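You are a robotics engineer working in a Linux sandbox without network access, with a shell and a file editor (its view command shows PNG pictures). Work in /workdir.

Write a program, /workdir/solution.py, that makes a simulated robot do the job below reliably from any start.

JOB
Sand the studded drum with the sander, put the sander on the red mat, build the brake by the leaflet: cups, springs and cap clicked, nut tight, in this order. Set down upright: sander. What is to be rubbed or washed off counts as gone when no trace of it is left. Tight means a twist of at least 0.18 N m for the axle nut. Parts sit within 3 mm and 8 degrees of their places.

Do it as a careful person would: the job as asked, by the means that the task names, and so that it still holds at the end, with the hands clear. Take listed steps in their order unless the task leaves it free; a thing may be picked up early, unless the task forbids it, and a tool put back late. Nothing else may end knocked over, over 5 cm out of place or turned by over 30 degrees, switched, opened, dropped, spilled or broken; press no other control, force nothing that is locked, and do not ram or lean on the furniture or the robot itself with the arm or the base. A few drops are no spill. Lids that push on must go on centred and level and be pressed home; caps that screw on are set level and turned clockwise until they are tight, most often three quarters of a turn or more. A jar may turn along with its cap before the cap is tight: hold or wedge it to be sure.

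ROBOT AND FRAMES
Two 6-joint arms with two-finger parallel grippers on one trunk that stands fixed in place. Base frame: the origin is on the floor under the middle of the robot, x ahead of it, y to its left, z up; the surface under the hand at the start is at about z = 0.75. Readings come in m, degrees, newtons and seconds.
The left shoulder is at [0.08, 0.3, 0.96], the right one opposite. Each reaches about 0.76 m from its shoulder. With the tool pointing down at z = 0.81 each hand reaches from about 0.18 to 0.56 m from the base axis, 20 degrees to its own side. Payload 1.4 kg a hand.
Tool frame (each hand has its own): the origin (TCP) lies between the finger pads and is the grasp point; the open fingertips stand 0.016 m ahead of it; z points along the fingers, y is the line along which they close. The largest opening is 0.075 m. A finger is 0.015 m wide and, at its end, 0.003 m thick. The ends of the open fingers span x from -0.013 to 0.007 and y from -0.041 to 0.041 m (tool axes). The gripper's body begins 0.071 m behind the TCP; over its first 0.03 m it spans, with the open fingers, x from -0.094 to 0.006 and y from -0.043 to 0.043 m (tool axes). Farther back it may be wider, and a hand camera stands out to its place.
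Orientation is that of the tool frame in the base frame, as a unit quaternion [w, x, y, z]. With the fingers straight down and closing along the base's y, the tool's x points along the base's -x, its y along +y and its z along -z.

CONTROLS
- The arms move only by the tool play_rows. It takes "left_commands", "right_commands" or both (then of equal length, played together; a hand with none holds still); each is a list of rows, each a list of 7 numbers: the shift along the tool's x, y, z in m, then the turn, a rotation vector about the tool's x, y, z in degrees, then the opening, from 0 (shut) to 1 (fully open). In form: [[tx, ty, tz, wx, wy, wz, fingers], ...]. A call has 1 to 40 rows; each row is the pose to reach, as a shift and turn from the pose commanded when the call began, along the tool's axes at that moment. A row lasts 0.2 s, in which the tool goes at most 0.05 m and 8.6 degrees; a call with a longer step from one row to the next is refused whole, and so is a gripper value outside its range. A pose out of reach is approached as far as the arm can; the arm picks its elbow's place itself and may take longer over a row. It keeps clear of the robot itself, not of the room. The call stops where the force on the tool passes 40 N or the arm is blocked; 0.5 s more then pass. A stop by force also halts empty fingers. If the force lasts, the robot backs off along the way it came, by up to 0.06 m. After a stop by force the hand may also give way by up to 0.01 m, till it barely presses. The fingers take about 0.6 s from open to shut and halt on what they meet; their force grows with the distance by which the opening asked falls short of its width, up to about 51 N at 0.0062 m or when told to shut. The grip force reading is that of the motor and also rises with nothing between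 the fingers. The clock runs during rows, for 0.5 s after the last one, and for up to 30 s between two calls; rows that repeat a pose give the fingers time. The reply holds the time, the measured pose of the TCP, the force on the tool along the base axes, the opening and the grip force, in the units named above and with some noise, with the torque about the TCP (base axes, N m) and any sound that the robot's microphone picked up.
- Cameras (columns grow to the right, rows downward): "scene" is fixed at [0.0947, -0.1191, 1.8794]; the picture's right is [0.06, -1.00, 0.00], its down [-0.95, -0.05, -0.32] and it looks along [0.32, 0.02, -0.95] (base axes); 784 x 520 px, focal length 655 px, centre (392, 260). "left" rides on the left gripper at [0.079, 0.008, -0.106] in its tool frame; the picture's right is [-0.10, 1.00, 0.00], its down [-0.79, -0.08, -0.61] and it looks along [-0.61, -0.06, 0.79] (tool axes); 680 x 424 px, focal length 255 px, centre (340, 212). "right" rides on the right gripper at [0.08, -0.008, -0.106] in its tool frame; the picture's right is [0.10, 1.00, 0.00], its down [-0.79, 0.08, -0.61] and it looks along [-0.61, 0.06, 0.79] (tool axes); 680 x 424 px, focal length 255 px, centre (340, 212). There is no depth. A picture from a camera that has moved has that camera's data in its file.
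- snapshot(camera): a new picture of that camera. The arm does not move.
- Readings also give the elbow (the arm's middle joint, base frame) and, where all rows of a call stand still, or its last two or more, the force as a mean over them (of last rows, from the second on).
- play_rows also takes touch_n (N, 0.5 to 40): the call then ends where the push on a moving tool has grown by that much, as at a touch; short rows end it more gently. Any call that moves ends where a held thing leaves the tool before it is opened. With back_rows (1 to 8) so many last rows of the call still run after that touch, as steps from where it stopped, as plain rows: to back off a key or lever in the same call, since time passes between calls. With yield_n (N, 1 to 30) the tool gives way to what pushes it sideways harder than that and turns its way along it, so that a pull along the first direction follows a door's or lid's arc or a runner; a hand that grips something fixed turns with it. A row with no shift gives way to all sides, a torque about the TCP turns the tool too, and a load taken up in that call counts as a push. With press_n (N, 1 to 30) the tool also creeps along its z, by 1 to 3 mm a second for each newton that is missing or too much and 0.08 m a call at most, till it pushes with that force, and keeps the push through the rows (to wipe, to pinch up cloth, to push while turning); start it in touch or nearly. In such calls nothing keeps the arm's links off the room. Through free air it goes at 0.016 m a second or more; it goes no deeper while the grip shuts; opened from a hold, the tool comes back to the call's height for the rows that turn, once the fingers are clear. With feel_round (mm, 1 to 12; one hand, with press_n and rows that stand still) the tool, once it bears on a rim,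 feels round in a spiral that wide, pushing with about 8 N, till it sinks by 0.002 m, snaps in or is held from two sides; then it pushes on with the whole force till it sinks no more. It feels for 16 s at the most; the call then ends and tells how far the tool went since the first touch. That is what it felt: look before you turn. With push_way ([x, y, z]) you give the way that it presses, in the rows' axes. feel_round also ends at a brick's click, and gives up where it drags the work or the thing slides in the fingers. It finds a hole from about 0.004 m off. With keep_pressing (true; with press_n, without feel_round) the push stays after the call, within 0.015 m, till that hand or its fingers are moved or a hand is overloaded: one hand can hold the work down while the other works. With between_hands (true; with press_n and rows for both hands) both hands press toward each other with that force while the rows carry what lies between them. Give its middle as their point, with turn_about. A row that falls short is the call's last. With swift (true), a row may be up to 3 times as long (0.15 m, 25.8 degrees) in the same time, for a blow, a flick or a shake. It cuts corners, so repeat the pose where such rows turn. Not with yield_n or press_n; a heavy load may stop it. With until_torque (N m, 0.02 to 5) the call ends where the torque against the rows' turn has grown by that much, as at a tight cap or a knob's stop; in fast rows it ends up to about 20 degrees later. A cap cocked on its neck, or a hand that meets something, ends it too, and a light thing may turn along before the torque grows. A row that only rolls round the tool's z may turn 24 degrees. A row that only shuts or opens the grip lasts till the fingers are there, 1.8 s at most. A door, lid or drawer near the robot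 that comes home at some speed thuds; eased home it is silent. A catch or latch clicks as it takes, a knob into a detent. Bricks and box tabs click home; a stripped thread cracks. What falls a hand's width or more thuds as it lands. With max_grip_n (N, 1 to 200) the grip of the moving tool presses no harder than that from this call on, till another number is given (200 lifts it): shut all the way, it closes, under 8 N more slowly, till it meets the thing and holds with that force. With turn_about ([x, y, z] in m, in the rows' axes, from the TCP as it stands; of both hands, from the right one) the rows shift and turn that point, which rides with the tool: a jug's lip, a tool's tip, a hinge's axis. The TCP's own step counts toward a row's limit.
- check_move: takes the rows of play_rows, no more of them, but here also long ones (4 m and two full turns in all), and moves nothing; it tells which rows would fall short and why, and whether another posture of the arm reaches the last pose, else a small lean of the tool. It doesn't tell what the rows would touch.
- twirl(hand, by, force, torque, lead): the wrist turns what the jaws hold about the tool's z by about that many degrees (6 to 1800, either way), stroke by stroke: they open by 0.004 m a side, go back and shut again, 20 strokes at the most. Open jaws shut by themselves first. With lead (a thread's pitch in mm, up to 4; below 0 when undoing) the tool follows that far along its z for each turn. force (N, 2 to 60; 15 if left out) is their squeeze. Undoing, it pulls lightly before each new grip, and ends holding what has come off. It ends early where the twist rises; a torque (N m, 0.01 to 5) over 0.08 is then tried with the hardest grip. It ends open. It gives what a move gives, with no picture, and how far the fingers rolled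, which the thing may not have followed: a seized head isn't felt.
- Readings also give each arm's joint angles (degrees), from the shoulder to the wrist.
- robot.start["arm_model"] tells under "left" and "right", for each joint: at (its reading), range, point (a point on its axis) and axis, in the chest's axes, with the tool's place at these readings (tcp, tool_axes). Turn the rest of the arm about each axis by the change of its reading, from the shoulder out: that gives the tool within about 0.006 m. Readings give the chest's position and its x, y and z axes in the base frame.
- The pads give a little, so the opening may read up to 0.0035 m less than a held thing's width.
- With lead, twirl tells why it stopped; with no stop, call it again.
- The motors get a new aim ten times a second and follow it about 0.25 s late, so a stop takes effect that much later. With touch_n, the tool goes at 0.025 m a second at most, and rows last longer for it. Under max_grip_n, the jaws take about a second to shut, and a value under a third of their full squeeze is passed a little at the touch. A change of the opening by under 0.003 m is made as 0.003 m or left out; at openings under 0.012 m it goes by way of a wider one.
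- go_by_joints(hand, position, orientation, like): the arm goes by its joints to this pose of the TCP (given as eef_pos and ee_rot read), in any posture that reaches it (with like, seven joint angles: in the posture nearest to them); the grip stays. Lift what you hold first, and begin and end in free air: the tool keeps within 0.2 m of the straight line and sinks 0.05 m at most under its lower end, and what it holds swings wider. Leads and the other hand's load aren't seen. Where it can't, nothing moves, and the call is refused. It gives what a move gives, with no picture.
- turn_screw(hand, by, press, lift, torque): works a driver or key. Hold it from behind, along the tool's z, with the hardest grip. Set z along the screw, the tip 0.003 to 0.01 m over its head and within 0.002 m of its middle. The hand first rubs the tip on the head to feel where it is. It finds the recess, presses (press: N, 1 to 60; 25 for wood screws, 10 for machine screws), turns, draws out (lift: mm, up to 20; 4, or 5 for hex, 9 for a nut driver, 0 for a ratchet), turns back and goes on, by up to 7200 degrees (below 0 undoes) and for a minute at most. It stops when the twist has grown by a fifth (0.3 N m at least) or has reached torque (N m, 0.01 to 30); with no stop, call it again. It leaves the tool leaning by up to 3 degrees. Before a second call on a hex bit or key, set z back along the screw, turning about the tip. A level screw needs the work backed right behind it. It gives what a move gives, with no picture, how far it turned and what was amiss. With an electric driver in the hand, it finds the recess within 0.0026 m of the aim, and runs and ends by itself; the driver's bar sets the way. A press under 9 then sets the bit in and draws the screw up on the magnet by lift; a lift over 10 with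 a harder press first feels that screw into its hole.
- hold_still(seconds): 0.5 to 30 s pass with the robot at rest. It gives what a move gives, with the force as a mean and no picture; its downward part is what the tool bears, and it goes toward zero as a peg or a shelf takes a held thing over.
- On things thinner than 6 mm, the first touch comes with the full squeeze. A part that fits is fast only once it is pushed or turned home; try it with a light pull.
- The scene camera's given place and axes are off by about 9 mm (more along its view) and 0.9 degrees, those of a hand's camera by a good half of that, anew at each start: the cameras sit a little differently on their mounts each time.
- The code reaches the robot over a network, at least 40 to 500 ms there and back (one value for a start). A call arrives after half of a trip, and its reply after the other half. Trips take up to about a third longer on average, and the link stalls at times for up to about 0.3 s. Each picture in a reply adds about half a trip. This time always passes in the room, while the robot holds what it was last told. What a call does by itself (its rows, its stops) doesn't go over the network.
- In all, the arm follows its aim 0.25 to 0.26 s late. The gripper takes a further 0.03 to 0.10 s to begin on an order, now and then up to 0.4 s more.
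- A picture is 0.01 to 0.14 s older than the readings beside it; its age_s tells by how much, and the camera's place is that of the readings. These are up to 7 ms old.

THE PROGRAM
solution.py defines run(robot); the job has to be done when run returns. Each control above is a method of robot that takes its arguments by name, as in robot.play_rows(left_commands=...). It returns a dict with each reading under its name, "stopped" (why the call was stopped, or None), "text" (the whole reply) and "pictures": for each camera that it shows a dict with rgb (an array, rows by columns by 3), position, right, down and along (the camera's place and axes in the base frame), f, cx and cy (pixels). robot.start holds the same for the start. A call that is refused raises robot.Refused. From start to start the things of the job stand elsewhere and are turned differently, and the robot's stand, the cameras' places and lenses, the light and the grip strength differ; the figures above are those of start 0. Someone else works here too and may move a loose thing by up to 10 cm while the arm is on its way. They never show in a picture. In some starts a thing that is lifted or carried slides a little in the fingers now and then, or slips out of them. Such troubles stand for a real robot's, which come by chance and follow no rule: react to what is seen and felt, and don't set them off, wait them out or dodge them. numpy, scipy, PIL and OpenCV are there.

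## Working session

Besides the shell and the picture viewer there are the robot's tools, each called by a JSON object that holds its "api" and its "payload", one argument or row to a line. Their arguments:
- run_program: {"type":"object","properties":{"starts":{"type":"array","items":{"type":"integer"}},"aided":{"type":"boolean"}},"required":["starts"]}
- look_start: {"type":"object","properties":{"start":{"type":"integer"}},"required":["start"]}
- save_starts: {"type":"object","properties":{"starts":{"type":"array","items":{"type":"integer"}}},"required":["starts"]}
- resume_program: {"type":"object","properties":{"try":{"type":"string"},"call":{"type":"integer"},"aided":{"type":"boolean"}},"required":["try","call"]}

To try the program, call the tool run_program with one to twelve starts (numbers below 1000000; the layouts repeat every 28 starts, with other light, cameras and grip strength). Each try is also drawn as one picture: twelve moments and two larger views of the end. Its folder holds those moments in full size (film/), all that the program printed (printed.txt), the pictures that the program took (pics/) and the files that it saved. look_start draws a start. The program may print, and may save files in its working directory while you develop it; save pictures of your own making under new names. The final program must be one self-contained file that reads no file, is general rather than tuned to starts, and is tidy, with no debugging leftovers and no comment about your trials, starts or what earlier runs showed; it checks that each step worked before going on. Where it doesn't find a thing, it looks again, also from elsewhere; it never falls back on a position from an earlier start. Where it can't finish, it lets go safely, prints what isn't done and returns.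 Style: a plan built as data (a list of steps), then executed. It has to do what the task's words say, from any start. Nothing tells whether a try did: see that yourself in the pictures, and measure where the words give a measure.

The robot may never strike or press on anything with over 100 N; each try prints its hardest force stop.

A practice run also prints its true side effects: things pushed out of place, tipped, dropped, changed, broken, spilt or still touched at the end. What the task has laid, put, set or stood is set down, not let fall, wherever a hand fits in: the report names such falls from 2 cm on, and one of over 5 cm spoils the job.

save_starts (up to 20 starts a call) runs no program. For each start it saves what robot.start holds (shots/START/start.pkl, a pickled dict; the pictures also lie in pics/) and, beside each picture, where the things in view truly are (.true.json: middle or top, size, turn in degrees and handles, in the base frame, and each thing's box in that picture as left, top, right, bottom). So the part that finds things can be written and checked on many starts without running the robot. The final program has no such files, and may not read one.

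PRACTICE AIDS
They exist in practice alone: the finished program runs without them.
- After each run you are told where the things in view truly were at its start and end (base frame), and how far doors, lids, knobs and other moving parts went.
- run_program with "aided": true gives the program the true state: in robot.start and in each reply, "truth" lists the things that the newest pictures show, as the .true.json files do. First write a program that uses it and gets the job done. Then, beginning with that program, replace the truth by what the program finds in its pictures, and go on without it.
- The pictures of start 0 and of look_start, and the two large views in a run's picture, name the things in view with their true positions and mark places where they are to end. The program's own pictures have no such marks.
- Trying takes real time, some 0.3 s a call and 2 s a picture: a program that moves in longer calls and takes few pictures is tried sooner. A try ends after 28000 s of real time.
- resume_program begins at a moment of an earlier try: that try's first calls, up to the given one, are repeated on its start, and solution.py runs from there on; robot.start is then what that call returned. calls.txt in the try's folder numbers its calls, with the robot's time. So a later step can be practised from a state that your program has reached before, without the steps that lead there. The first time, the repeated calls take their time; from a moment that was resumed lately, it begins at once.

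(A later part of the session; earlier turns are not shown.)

```bash
cd /workdir && wc -l src/*.py tmp/harness.py tmp/fitp.py tmp/run11.py && cat src/a_base.py src/b_shape.py
```

```text
  118 src/a_base.py
  139 src/b_shape.py
  145 src/c_fit.py
   71 src/d_kin.py
   41 src/dev0.py
   25 src/dev1.py
  132 src/e_belief.py
   65 src/f_parts.py
  224 src/g_hand.py
  155 src/h_room.py
  103 src/i_kinds.py
  100 src/j_cell.py
  127 src/k_route.py
  229 src/l_moves.py
   79 src/m_sand.py
   93 tmp/harness.py
   20 tmp/fitp.py
   24 tmp/run11.py
 1890 total
import functools
import itertools
from dataclasses import dataclass, replace

import cv2
import numpy as np
from scipy import ndimage
from scipy.optimize import least_squares, linear_sum_assignment
from scipy.spatial import Delaunay, cKDTree
from scipy.spatial.transform import Rotation

# ---------------------------------------------------------------------------------------------
# Poses. Lengths are in mm, angles in degrees; z = 0 is the bench top.
# ---------------------------------------------------------------------------------------------

BENCH = np.array([0.0, 0.0, 750.0])
UP = np.array([0.0, 0.0, 1.0])


def unit(v):
    v = np.asarray(v, float)
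    return v / np.maximum(np.linalg.norm(v, axis=-1, keepdims=True), 1e-12)


def shift(x=0.0, y=0.0, z=0.0):
    pose = np.eye(4)
    pose[:3, 3] = x, y, z
    return pose


def turn(rotvec):
    pose = np.eye(4)
    pose[:3, :3] = Rotation.from_rotvec(rotvec, degrees=True).as_matrix()
    return pose


def _axis_turn(i, j, angle):
    angle = np.radians(angle)
    pose = np.zeros(angle.shape + (4, 4)) + np.eye(4)
    pose[..., i, i] = pose[..., j, j] = np.cos(angle)
    pose[..., j, i] = np.sin(angle)
    pose[..., i, j] = -pose[..., j, i]
    return pose


def rx(angle):
    return _axis_turn(1, 2, angle)


def ry(angle):
    return _axis_turn(2, 0, angle)


def rz(angle):
    return _axis_turn(0, 1, angle)


def inv(pose):
    out = np.eye(4)
    out[:3, :3] = pose[:3, :3].T
    out[:3, 3] = -pose[:3, :3].T @ pose[:3, 3]
    return out


def apply(pose, points):
    """Points moved by a pose, or one list of points by each of many poses."""
    place = pose[:3, 3] if pose.ndim == 2 else pose[..., None, :3, 3]
    return np.asarray(points, float) @ np.swapaxes(pose[..., :3, :3], -1, -2) + place


def step_pose(step):
    """The pose made of a shift (first three numbers) and a rotation vector (last three)."""
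    pose = turn(step[3:])
    pose[:3, 3] = step[:3]
    return pose


def pose_step(pose):
    return np.r_[pose[:3, 3], Rotation.from_matrix(pose[:3, :3]).as_rotvec(degrees=True)]


def adjoint(pose):
    """Maps a small step of a frame, in its own axes, to the same motion in the outer axes."""
    out = np.zeros((6, 6))
    out[:3, :3] = out[3:, 3:] = pose[:3, :3]
    out[:3, 3:] = np.radians(np.cross(pose[:3, 3], pose[:3, :3].T).T)
    return out


def angle_of(x, y):
    return np.degrees(np.arctan2(y, x))


def heading(v):
    return float(angle_of(v[0], v[1]))


def wrap(angle, period=360.0):
    return (angle + period / 2) % period - period / 2


def lean(pose):
    """The angle between a pose's z and the vertical."""
    return float(np.degrees(np.arccos(np.clip(pose[2, 2], -1, 1))))


def arc(radius, first, last, count, centre=(0.0, 0.0)):
    angles = np.radians(np.linspace(first, last, count))
    return np.c_[np.cos(angles), np.sin(angles)] * radius + centre


def ring(radius, count=16, centre=(0.0, 0.0)):
    return arc(radius, 0, 360, count + 1, centre)[:-1]


def box(x0, x1, y0, y1):
    return np.array([[x0, y0], [x1, y0], [x1, y1], [x0, y1]], float)


# ---------------------------------------------------------------------------------------------
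# Shapes: triangles that hide things, and sampled edges that can be matched to a picture.
# ---------------------------------------------------------------------------------------------


GREY = (-0.8, -0.4, 1.2)
BLACK = (-0.8, -0.4, 0.8)
OLIVE = (-1.8, 2.1, -0.2)
GOLD = (-0.8, 1.8, -1.0)
BRASS = (-0.7, 1.4, -0.3)
STEEL = (-1.0, 0.3, 1.0)
RED = (0.7, -0.9, 0.1)
YELLOW = (0.2, 0.7, -0.9)
RUST = (0.8, 0.0, -1.0)
CREAM = (0.1, 0.4, 0.0)
PALE = (0.3, 0.3, -0.1)


@dataclass
class Shape:
    faces: np.ndarray     # triangles
    points: np.ndarray    # samples on the edges
    tangents: np.ndarray
    normals: np.ndarray   # of the two faces that meet at each sample
    marks: np.ndarray     # matched 0: never, 1: as an outline, 2: also as a crease, 3: as the edge of a bright top
    cues: np.ndarray      # the mix of red, green and blue that is higher inside the outline

    def __add__(self, other):
        return Shape(*(np.concatenate(pair) for pair in zip(vars(self).values(), vars(other).values())))

    def placed(self, pose):
        spin = pose[:3, :3].T
        return Shape(apply(pose, self.faces), apply(pose, self.points), self.tangents @ spin,
                     self.normals @ spin, self.marks, self.cues)

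    def edges(self, eye):
        """Which samples are on an edge that shows from the eye, if nothing hides them."""
        facing = np.einsum("nkj,nj->nk", self.normals, eye - self.points) > 0
        return np.flatnonzero(np.where(self.marks >= 2, facing.any(1), facing[:, 0] != facing[:, 1]))


def build_shape(faces, edges, cue, spacing):
    """edges: rows of (start, end, normal, normal, mark)."""
    points, tangents, normals, marks = [], [], [], []
    for start, end, first, second, mark in edges:
        if mark:
            count = max(1, round(np.linalg.norm(end - start) / spacing))
            points += list(start + np.outer((np.arange(count) + 0.5) / count, end - start))
            tangents += [end - start] * count
            normals += [[first, second]] * count
            marks += [mark] * count
    return Shape(np.reshape(faces, (-1, 3, 3)), np.reshape(points, (-1, 3)), unit(np.reshape(tangents, (-1, 3))),
                 np.reshape(normals, (-1, 2, 3)), np.array(marks), np.tile(cue, (len(marks), 1)))


def lathe(profile, cue, count=48, spacing=2.0):
    """A turned body. profile: (radius, height, mark) with the material on the left of the way."""
    plan = np.array([p[:2] for p in profile], float)
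    marks = [p[2] for p in profile]
    along = unit(np.diff(plan, axis=0))
    outward = np.c_[along[:, 1], -along[:, 0]]

    def spun(rows, angles):
        return np.stack(np.broadcast_arrays(np.outer(rows[:, 0], np.cos(angles)),
                                            np.outer(rows[:, 0], np.sin(angles)), rows[:, 1:]), -1)

    angles = np.linspace(0, 2 * np.pi, count + 1)
    grid = spun(plan, angles)
    normal = spun(outward, angles + np.pi / count)
    edges = []
    for i, j in itertools.product(range(len(plan)), range(count)):
        if plan[i, 0] > 0:
            edges.append((grid[i, j], grid[i, j + 1], normal[max(i - 1, 0), j],
                          normal[min(i, len(along) - 1), j], marks[i]))
        if i < len(along) and along[i, 1] > 0.3 and abs(plan[i + 1, 1] - plan[i, 1]) > 1.5:
            edges.append((grid[i, j], grid[i + 1, j], normal[i, j - 1 if j else count - 1], normal[i, j], 1))
    coarse = grid[:, ::count // (12 if plan[:, 0].max() < 15 else 24)]
    a, b, c, d = coarse[:-1, :-1], coarse[:-1, 1:], coarse[1:, 1:], coarse[1:, :-1]
    return build_shape(np.stack([np.stack([a, b, c], -2), np.stack([a, c, d], -2)]), edges, cue, spacing)


def prism(outline, low, high, cue, holes=(), marks=(2, 2), spacing=2.0):
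    """An upright prism over a counter-clockwise outline; marks: of its lower and upper edges."""
    outline = np.asarray(outline, float)
    faces, edges = [], []
    for loop in [outline] + [np.asarray(hole, float)[::-1] for hole in holes]:
        below, above = (np.c_[loop, np.full(len(loop), z)] for z in (low, high))
        sides = np.cross(unit(np.roll(below, -1, 0) - below), UP)
        for j in range(len(loop)):
            k = (j + 1) % len(loop)
            sharp = sides[j] @ sides[j - 1] < 0.7
            edges += [(below[j], below[k], sides[j], -UP, marks[0]), (above[j], above[k], sides[j], UP, marks[1]),
                      (below[j], above[j], sides[j], sides[j - 1], (2 if sharp else 1) * (high - low > 4))]
            faces += [[below[j], below[k], above[k]], [below[j], above[k], above[j]]]
    for corners in outline[Delaunay(outline).simplices]:
        if cv2.pointPolygonTest(outline.astype(np.float32), tuple(corners.mean(0)), False) > 0:
            faces += [np.c_[corners, np.full(3, high)], np.c_[corners[::-1], np.full(3, low)]]
    return build_shape(faces, edges, cue, spacing)


def loft(sections, cue, marks=(1, 1, 1, 1), ends=(1, 1), spacing=2.0):
    """A body through counter-clockwise sections, lowest first; marks: of the edges along it."""
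    grid = np.asarray(sections, float)
    a, b, c, d = grid[:-1], np.roll(grid[:-1], -1, 1), np.roll(grid[1:], -1, 1), grid[1:]
    normal = unit(np.cross(c - a, d - b))
    caps = [unit(np.cross(end[1] - end[0], end[2] - end[1])) for end in (grid[0, ::-1], grid[-1])]
    faces = list(np.stack([np.stack([a, b, c], -2), np.stack([a, c, d], -2)]).reshape(-1, 3, 3))
    edges = []
    for j in range(grid.shape[1]):
        edges += [(a[i, j], d[i, j], normal[i, j], normal[i, j - 1], marks[j]) for i in range(len(a))]
        edges += [(a[0, j], b[0, j], normal[0, j], caps[0], ends[0]),
                  (d[-1, j], c[-1, j], normal[-1, j], caps[1], ends[1])]
        if j >= 2:
            faces += [grid[0, [0, j, j - 1]], grid[-1, [0, j - 1, j]]]
    return build_shape(faces, edges, cue, spacing)



def rod(start, end, radius, cue):
    way = np.subtract(end, start)
    length = np.linalg.norm(way)
    pose = shift(*start) @ rz(heading(way)) @ ry(np.degrees(np.arccos(way[2] / length)))
    return lathe([(0, 0, 0), (radius, 0, 0), (radius, length, 0), (0, length, 0)], cue, 24, 1.5).placed(pose)


def pin(radius, low, high, bevel, cue):
    return lathe([(0, low, 0), (radius, low, 1), (radius, high - bevel, 1), (radius - bevel, high, 1), (0, high, 0)],
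                 cue, 24, 1.2)


def unmatched(shape):
    """The shape as something that only hides and stands in the way."""
    return Shape(shape.faces, *(values[:0] for values in list(vars(shape).values())[1:]))


def joined(*shapes):
    return functools.reduce(Shape.__add__, shapes)
```

```bash
cd /workdir && cat src/c_fit.py src/d_kin.py src/e_belief.py
```

```text
# ---------------------------------------------------------------------------------------------
# Pictures, and the matching of shapes to the edges in them.
# ---------------------------------------------------------------------------------------------

NO_FACES = np.zeros((0, 3, 3))
COARSE = (5, 3, 2, 1.3, 0.9, 0.7)
FINE = (2, 1.3, 0.9, 0.7)


class Picture:
    """A picture with its lens; `told` is the camera's pose as the robot gives it."""

    def __init__(self, data):
        self.rgb = np.ascontiguousarray(data["rgb"])
        self.smooth = cv2.GaussianBlur(self.rgb.astype(np.float32), (0, 0), 0.6)
        self.focal, self.centre = data["f"], np.array([data["cx"] - 0.5, data["cy"] - 0.5])
        self.size = np.array(self.rgb.shape[1::-1])
        self.told = np.eye(4)
        self.told[:3, :3] = Rotation.from_matrix(np.c_[data["right"], data["down"], data["along"]]).as_matrix()
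        self.told[:3, 3] = np.array(data["position"]) * 1000 - BENCH
        self.blind = np.zeros(self.rgb.shape[:2], np.uint8)

    def project(self, points):
        """Pixels of points that are given in the camera's frame."""
        return points[..., :2] / np.maximum(points[..., 2:], 1.0) * self.focal + self.centre

    def rays(self, pixels):
        flat = (np.asarray(pixels, float) - self.centre) / self.focal
        return np.concatenate([flat, np.ones_like(flat[..., :1])], -1)

    def open_at(self, pixels, margin=3):
        inside = (pixels > margin).all(-1) & (pixels < self.size - 1 - margin).all(-1)
        column, row = np.moveaxis(np.clip(np.round(pixels), 0, self.size - 1).astype(int), -1, 0)
        return inside & (self.blind[row, column] == 0)

    def shows(self, points):
        return (points[..., 2] > 20) & self.open_at(self.project(points))

    def sample(self, pixels, image=None):
        grid = np.asarray(pixels, np.float32)
        return cv2.remap(self.smooth if image is None else image, grid[..., 0], grid[..., 1],
                         cv2.INTER_LINEAR, borderMode=cv2.BORDER_REPLICATE)


def hidden(points, faces, slack=2.0):
    """Which points lie behind one of the triangles; all in the camera's frame."""
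    out = np.zeros(len(points), bool)
    if not len(points):
        return out
    spots = points[:, :2] / np.maximum(points[:, 2:], 1)
    corners = (faces[..., :2] / np.maximum(faces[..., 2:], 1)).transpose(1, 0, 2)
    faces = faces[((np.minimum.reduce(corners) < spots.max(0)) & (np.maximum.reduce(corners) > spots.min(0))).all(1)]
    normal = np.cross(faces[:, 1] - faces[:, 0], faces[:, 2] - faces[:, 0])
    offset = np.einsum("ij,ij->i", normal, faces[:, 0])
    front = offset < -1e-6
    faces, normal, offset = faces[front], normal[front], offset[front]
    rays = unit(points).astype(np.float32)
    walls = unit(np.cross(faces, np.roll(faces, -1, 1))).astype(np.float32)
    i, j = np.nonzero((rays @ walls[:, 0].T <= 1e-7) & (rays @ walls[:, 1].T <= 1e-7) & (rays @ walls[:, 2].T <= 1e-7))
    depth = offset[j] / np.minimum(np.einsum("ij,ij->i", rays[i], normal[j]), -1e-9)
    out[i[depth < np.linalg.norm(points[i], axis=1) - slack]] = True
    return out


class Outline:
    """The edge samples of a shape that a picture shows. pose: the shape in the camera's frame."""

    def __init__(self, picture, shape, pose, others=NO_FACES):
        index = shape.edges(inv(pose)[:3, 3])
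        index = index[picture.shows(apply(pose, shape.points[index]))]
        index = index[~hidden(apply(pose, shape.points[index]), apply(pose, shape.faces), 2.5)]
        points = apply(pose, shape.points[index])
        pixels = picture.project(points)
        along = picture.project(points + 0.1 * shape.tangents[index] @ pose[:3, :3].T) - pixels
        keep = np.linalg.norm(along, axis=1) * points[:, 2] > 0.02 * picture.focal
        along = unit(along)
        across = along[:, ::-1] * [1, -1]
        beside = picture.rays(pixels + np.multiply.outer([-1.5, 1.5], across)) * points[:, 2:]
        keep &= ~hidden(beside.reshape(-1, 3), others).reshape(2, -1).any(0)
        self.picture, self.index = picture, index[keep]
        self.points, self.pixels = shape.points[self.index], pixels[keep]
        self.along, self.across = along[keep], across[keep]
        rays, normals = picture.rays(self.pixels), shape.normals[self.index]
        bright = shape.marks[self.index] == 3
        self.crease = (np.einsum("nkj,nj->nk", normals, rays @ pose[:3, :3]) < 0).all(1) & ~bright
        away = normals.sum(1) * np.where(bright[:, None], [1, 1, 0], 1) @ pose[:3, :3].T
        plane = np.cross(rays, np.c_[self.along, np.zeros(len(rays))])
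        outward = np.sign(np.einsum("ij,ij->i", plane, away) * np.einsum("ij,ij->i", plane[:, :2], self.across))
        cues = shape.cues[self.index]
        self.cues = np.where(bright[:, None], PALE + cues / 2, cues) * outward[:, None]
        self.swell = outward * ~self.crease

    def contrast(self, change):
        """How much each change of colour across a sample looks like that sample's edge."""
        signed = np.maximum(np.einsum("nsc,nc->ns", change, self.cues), 0)
        plain = np.abs(change.mean(2))
        tint = np.linalg.norm(change - change.mean(2, keepdims=True), axis=2)
        return np.where(self.crease[:, None], 0.35 * plain + 0.7 * tint, signed + 0.1 * plain)

    def search(self, reach):
        """Finds the picture's edges within reach across each sample."""
        steps = np.arange(-reach - 1.0, reach + 1.01, 0.5)
        self.offsets = self.strengths = np.zeros((0, 1))
        if len(self.index):
            line = self.pixels[:, None] + steps[:, None] * self.across[:, None]
            profile = sum(self.picture.sample(line + k * self.along[:, None]) for k in (-1.2, 0, 1.2)) / 3
            slope = self.contrast((profile[:, :-2] - profile[:, 2:]) * 120 / (profile.mean((1, 2), keepdims=True) + 20))
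            before, peak, after = slope[:, :-2], slope[:, 1:-1], slope[:, 2:]
            crest = (peak > before) & (peak >= after) & (peak > 2)
            self.offsets = steps[2:-2] + 0.25 * (before - after) / np.minimum(before - 2 * peak + after, -1e-6) * crest
            self.strengths = crest * peak / (peak + 8) * 2 * peak / (slope.max(1, keepdims=True) + peak + 1e-6)
        return self

    def gaps(self, pose, points=None):
        moved = self.picture.project(apply(pose, self.points if points is None else points))
        return np.einsum("ij,ij->i", moved - self.pixels, self.across)

    def targets(self, gaps, spread):
        """For each sample the offset that it is drawn to, and how much it counts."""
        belief = self.strengths * np.exp(-0.5 * ((self.offsets - gaps[:, None]) / spread) ** 2)
        total = belief.sum(1)
        return (belief * self.offsets).sum(1) / (total + 1e-12), total / (total + 0.15)

    def slopes(self, pose):
        """The change of each gap with a small step of the shape in its own frame, and with blur."""
        seen = apply(pose, self.points)
        pull = np.c_[self.across, -np.einsum("ij,ij->i", self.across, seen[:, :2]) / seen[:, 2]]
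        pull = pull * self.picture.focal / seen[:, 2:] @ pose[:3, :3]
        return np.c_[pull, np.radians(np.cross(self.points, pull)), self.swell]

    def slide(self, reach, stride=2.0):
        """The shift in pixels at which the whole outline fits best, and how well."""
        if not len(self.index):
            return np.zeros(2), 0.0
        steps = np.arange(-reach, reach + 0.1, stride)
        shifts = np.stack(np.meshgrid(steps, steps), -1).reshape(-1, 2)
        image = cv2.GaussianBlur(self.picture.smooth, (0, 0), stride * 0.5)
        at = self.pixels[:, None] + shifts
        inner, outer = (self.picture.sample(at + k * stride * self.across[:, None], image) for k in (-1, 1))
        slope = self.contrast((inner - outer) * 120 / ((inner + outer).mean(2, keepdims=True) / 2 + 20))
        scores = np.where(self.picture.open_at(at), slope / (slope + 15), 0.15).mean(0)
        return shifts[scores.argmax()], float(scores.max())



# ---------------------------------------------------------------------------------------------
# The arms' kinematics. Joints: base, shoulder, elbow, wrist pitch, wrist swing, roll.
# ---------------------------------------------------------------------------------------------

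SIDES = {"left": 1, "right": -1}
UPPER_ARM, FOREARM, FOREARM_BEND, WRIST = 264.0, 252.3, 13.78, 74.0
TCP_FROM_WRIST = np.array([44.0, 0.0, 166.4])
LINK_MASSES = {1: (1.2, (0, 0, 132)), 2: (0.8, (0, 0, 130)), 3: (0.4, (-20, 0, 50)), 4: (0.4, (0, 0, 20)),
               5: (0.7, (10, 0, 80))}


def shoulder(side):
    return np.array([60.0, 300.0 * SIDES[side], 210.0])


def link_poses(side, joints):
    """The poses of the six links, each with its origin on its joint's axis, and of the tool."""
    s, joints = SIDES[side], np.moveaxis(joints, -1, 0)
    steps = (shift(*shoulder(side)) @ rz(-s * joints[0]), shift(20) @ ry(joints[1]),
             shift(z=UPPER_ARM) @ ry(joints[2] - FOREARM_BEND), shift(z=FOREARM) @ ry(joints[3] + FOREARM_BEND),
             shift(z=WRIST) @ rx(s * (90 - joints[4])), rz(-s * joints[5]), shift(*TCP_FROM_WRIST))
    return list(itertools.accumulate(steps, np.matmul))


def forward(side, joints):
    return link_poses(side, joints)[-1]


def inverse(side, pose):
    """The joint angles for one or many poses of the tool, elbow up; NaN where the arm is too short."""
    s = SIDES[side]
    x, y, z = np.moveaxis(pose[..., :3, 3] - pose[..., :3, :3] @ TCP_FROM_WRIST - shoulder(side), -1, 0)
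    base = angle_of(x, y)
    local = rz(-base) @ pose
    pitch = angle_of(local[..., 2, 2], local[..., 0, 2]) % 360
    local = ry(-pitch) @ local
    swing = angle_of(local[..., 2, 2], -local[..., 1, 2])
    local = rx(-swing) @ local
    roll = angle_of(local[..., 0, 0], local[..., 1, 0])
    out = np.hypot(x, y) - 20 - WRIST * np.sin(np.radians(pitch))
    up = z - WRIST * np.cos(np.radians(pitch))
    cosine = (out ** 2 + up ** 2 - UPPER_ARM ** 2 - FOREARM ** 2) / (2 * UPPER_ARM * FOREARM)
    bend = np.arccos(np.where(np.abs(cosine) <= 1, cosine, np.nan))
    upper = angle_of(up, out) - angle_of(UPPER_ARM + FOREARM * cosine, FOREARM * np.sin(bend))
    elbow = np.degrees(bend) + FOREARM_BEND
    return np.stack([-s * base, upper, elbow, pitch - upper - elbow, 90 - s * swing, -s * roll], -1)


def screws(side, links):
    """Columns: the motion, in the base's axes, for one degree of each joint."""
    s = SIDES[side]
    axes = np.array([link[:3, k] * sign for link, k, sign in zip(links, (2, 1, 1, 1, 0, 2), (-s, 1, 1, 1, -s, -s))])
    return np.c_[np.radians(np.cross([link[:3, 3] for link in links[:6]], axes)), axes].T


def joint_torques(side, joints, force, point, torque=(0.0, 0.0, 0.0)):
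    """What a force (N) at a point of the tool and a torque (N m) come to at the joints."""
    moment = np.cross(point, force) / 1000 + torque
    return screws(side, link_poses(side, joints)).T @ np.r_[np.degrees(force) / 1000, moment]


def weight_torques(side, joints):
    links = link_poses(side, joints)
    motions, torques = screws(side, links), np.zeros(6)
    for k, (mass, centre) in LINK_MASSES.items():
        force = -9.81 * mass * UP
        torques[:k + 1] += motions[:, :k + 1].T @ np.r_[np.degrees(force), np.cross(apply(links[k], centre), force)] / 1000
    return torques


# ---------------------------------------------------------------------------------------------
# Belief: one Gaussian over the arms' errors and the things' poses, sharpened by every picture.
# A frame is a function of the unknowns; it gives a pose and that pose's motion for each unknown.
# ---------------------------------------------------------------------------------------------


class Belief:
    def __init__(self):
        self.mean, self.cov, self.blocks = np.zeros(0), np.zeros((0, 0)), {}

    def reset(self, key, sigma, mean=0.0):
        """Forgets a block of unknowns, or makes a new one."""
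        if key not in self.blocks:
            self.blocks[key] = slice(len(self.mean), len(self.mean) + len(sigma))
            self.mean, self.cov = np.pad(self.mean, (0, len(sigma))), np.pad(self.cov, (0, len(sigma)))
        self.fade(key, np.zeros(len(sigma)), sigma)
        self.mean[self.blocks[key]] = mean

    def fade(self, key, kept, sigma):
        """Keeps a share of each unknown of a block and adds fresh doubt."""
        block = self.blocks[key]
        self.mean[block] *= kept
        self.cov[block] *= np.reshape(kept, (-1, 1))
        self.cov[:, block] *= kept
        self.cov[block, block] += np.diag(np.square(sigma))

    def stepped(self, x, key, outer, pose, pivot):
        """The frame at a pose within an outer one, moved by a block's step along and about a pivot's axes."""
        block, (parent, motion) = self.blocks[key], outer
        motion = motion.copy()
        motion[:, block] += adjoint(parent @ pivot @ shift(*x[block][:3]))
        return parent @ pivot @ step_pose(x[block]) @ inv(pivot) @ pose, motion

    def fit(self, picture, camera, sights, hiders=NO_FACES, spreads=COARSE, start=None):
        """The belief as it would be after laying the sights on the picture."""
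        x = (self.mean if start is None else start).copy()
        size = 7 * len(sights)
        doubt = np.diag(np.concatenate([sight.doubt for sight in sights]) ** 2)
        extra = np.zeros(size)
        for spread in spreads:
            poses, chain = self.relative(x, camera, sights)
            faces = [apply(pose, sight.shape.faces) for sight, pose in zip(sights, poses)]
            fixed = apply(inv(camera(self.mean)[0]), hiders)
            outlines = [Outline(picture, sight.shape, pose, np.concatenate([fixed] + faces[:k] + faces[k + 1:]))
                        .search(2 * spread + 1) for k, (sight, pose) in enumerate(zip(sights, poses))]
            prior = chain @ self.cov @ chain.T + doubt
            origin = chain @ (x - self.mean)
            all_slopes = [outline.slopes(pose) for outline, pose in zip(outlines, poses)]
            for _ in range(4):
                steps = chain @ (x - self.mean) + extra
                weight, pull, scores = np.zeros((size, size)), np.zeros(size), []
                for k, (outline, slopes) in enumerate(zip(outlines, all_slopes)):
                    block = slice(7 * k, 7 * k + 7)
                    gaps = slopes @ (steps - origin)[block]
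                    targets, weights = outline.targets(gaps, spread)
                    scores.append(weights.sum() / max(len(gaps), 1))
                    weights = weights / (1 + spread) ** 2 * 2
                    weight[block, block] = slopes.T @ (slopes * weights[:, None])
                    pull[block] = slopes.T @ (weights * (targets - gaps))
                gain = np.linalg.inv(np.eye(size) + weight @ prior)
                drive = gain @ (pull + weight @ steps)
                x, extra = self.mean + self.cov @ chain.T @ drive, doubt @ drive
        linked = self.cov @ chain.T
        cov = self.cov - linked @ gain @ weight @ linked.T
        return Fit(x, (cov + cov.T) / 2, scores, [len(outline.index) for outline in outlines],
                   float(np.sqrt(drive @ prior @ drive)))

    @staticmethod
    def relative(x, camera, sights):
        eye, eye_motion = camera(x)
        poses, chain = [], np.zeros((len(sights), 7, len(x)))
        for k, sight in enumerate(sights):
            pose, motion = sight.frame(x)
            poses.append(inv(eye) @ pose)
            chain[k, :6] = adjoint(inv(pose)) @ (motion - eye_motion)
        return poses, chain.reshape(-1, len(x))

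    def accept(self, fit):
        self.mean, self.cov = fit.mean, fit.cov


@dataclass
class Fit:
    mean: np.ndarray
    cov: np.ndarray
    scores: list      # for each sight, the share of its edge samples that met an edge
    counts: list      # for each sight, the number of its edge samples in view
    surprise: float   # how far the unknowns moved, in standard deviations


@dataclass
class Sight:
    """A shape that rides on a frame."""
    shape: Shape
    frame: object

    @property
    def doubt(self):
        """The error of the model itself, as a step and as a swell of the outline in pixels."""
        reach = np.ptp(self.shape.points, axis=0).max() / 2
        return np.r_[[0.12] * 3, [np.degrees(0.12 / reach)] * 3, 0.25]


class Thing:
    """A thing of some kind; it stands on the bench or rides on a holder (a hand or another thing)."""

    def __init__(self, belief, kind, pose, sigma):
        self.belief, self.kind = belief, kind
        self.put(pose, sigma)

    def put(self, pose, sigma, holder=None, pivot=None):
        """Starts afresh from a pose within the holder, with doubts along and about a pivot's axes."""
        self.base, self.holder = pose, holder
        self.pivot = shift(*apply(pose, self.kind.middle)) if pivot is None else pivot
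        self.belief.reset(self, sigma)

    def loosen(self, sigma):
        self.belief.fade(self, np.ones(6), sigma)

    def frame(self, x):
        outer = self.holder.frame(x) if self.holder else (np.eye(4), np.zeros((6, len(x))))
        return self.belief.stepped(x, self, outer, self.base, self.pivot)

    @property
    def pose(self):
        return self.frame(self.belief.mean)[0]

    @property
    def sight(self):
        return Sight(self.kind.shape, self.frame)
```

{"api": "resume_program", "payload": {
  "try": "runs/024_start24",
  "call": 21,
  "aided": true
}}

```text
start 24: the program ran to its end; ended at 332 s after 93 calls; force stops 0; side effects: cl disc0 was pushed out of place; br drum is still touched; picture: runs/042_start24/film.png
truly, at the start (base frame, m): sander middle [0.343, -0.138, 0.768], turned -103.0 degrees; studded drum middle [0.55, -0.166, 0.798], turned 51.0 degrees; red mat top [0.36, -0.27, 0.755], turned -90.0 degrees; wheel cylinder middle [0.366, 0.378, 0.763], turned 72.0 degrees; relined shoe middle [0.484, 0.415, 0.764], turned 77.0 degrees; wheel bearing middle [0.345, 0.108, 0.756], turned -36.0 degrees; relined shoe middle [0.422, 0.275, 0.764], turned -97.0 degrees; wheel bearing middle [0.406, 0.184, 0.756], turned 49.0 degrees; spacer tube middle [0.425, 0.061, 0.772], turned -174.0 degrees; axle washer middle [0.365, 0.035, 0.763], turned -90.0 degrees; hold-down cup middle [0.533, 0.488, 0.756], turned -8.0 degrees; hold-down cup middle [0.375, 0.44, 0.756], turned -128.0 degrees; return spring middle [0.653, 0.217, 0.754], turned -140.0 degrees; return spring middle [0.625, 0.376, 0.754], turned -17.0 degrees; axle nut middle [0.384, -0.025, 0.756], turned -144.0 degrees; dust cap middle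 [0.639, 0.47, 0.765], turned 4.0 degrees
truly, at the end (base frame, m): sander middle [0.358, -0.27, 0.773], turned -90.0 degrees; studded drum middle [0.562, -0.17, 0.798], turned 47.0 degrees; red mat top [0.36, -0.27, 0.755], turned -90.0 degrees; wheel cylinder middle [0.366, 0.378, 0.763], turned 72.0 degrees; relined shoe middle [0.484, 0.415, 0.764], turned 77.0 degrees; wheel bearing middle [0.345, 0.108, 0.756], turned -36.0 degrees; relined shoe middle [0.422, 0.275, 0.764], turned -97.0 degrees; wheel bearing middle [0.406, 0.184, 0.756], turned 49.0 degrees; spacer tube middle [0.425, 0.061, 0.772], turned -174.0 degrees; axle washer middle [0.365, 0.035, 0.763], turned -90.0 degrees; hold-down cup middle [0.533, 0.488, 0.756], turned -8.0 degrees; hold-down cup middle [0.375, 0.44, 0.756], turned -128.0 degrees; return spring middle [0.653, 0.217, 0.754], turned -140.0 degrees; return spring middle [0.625, 0.376, 0.754], turned -17.0 degrees; axle nut middle [0.384, -0.025, 0.756], turned -144.0 degrees; dust cap middle [0.639, 0.47, 0.765], turned 4.0 degrees
```

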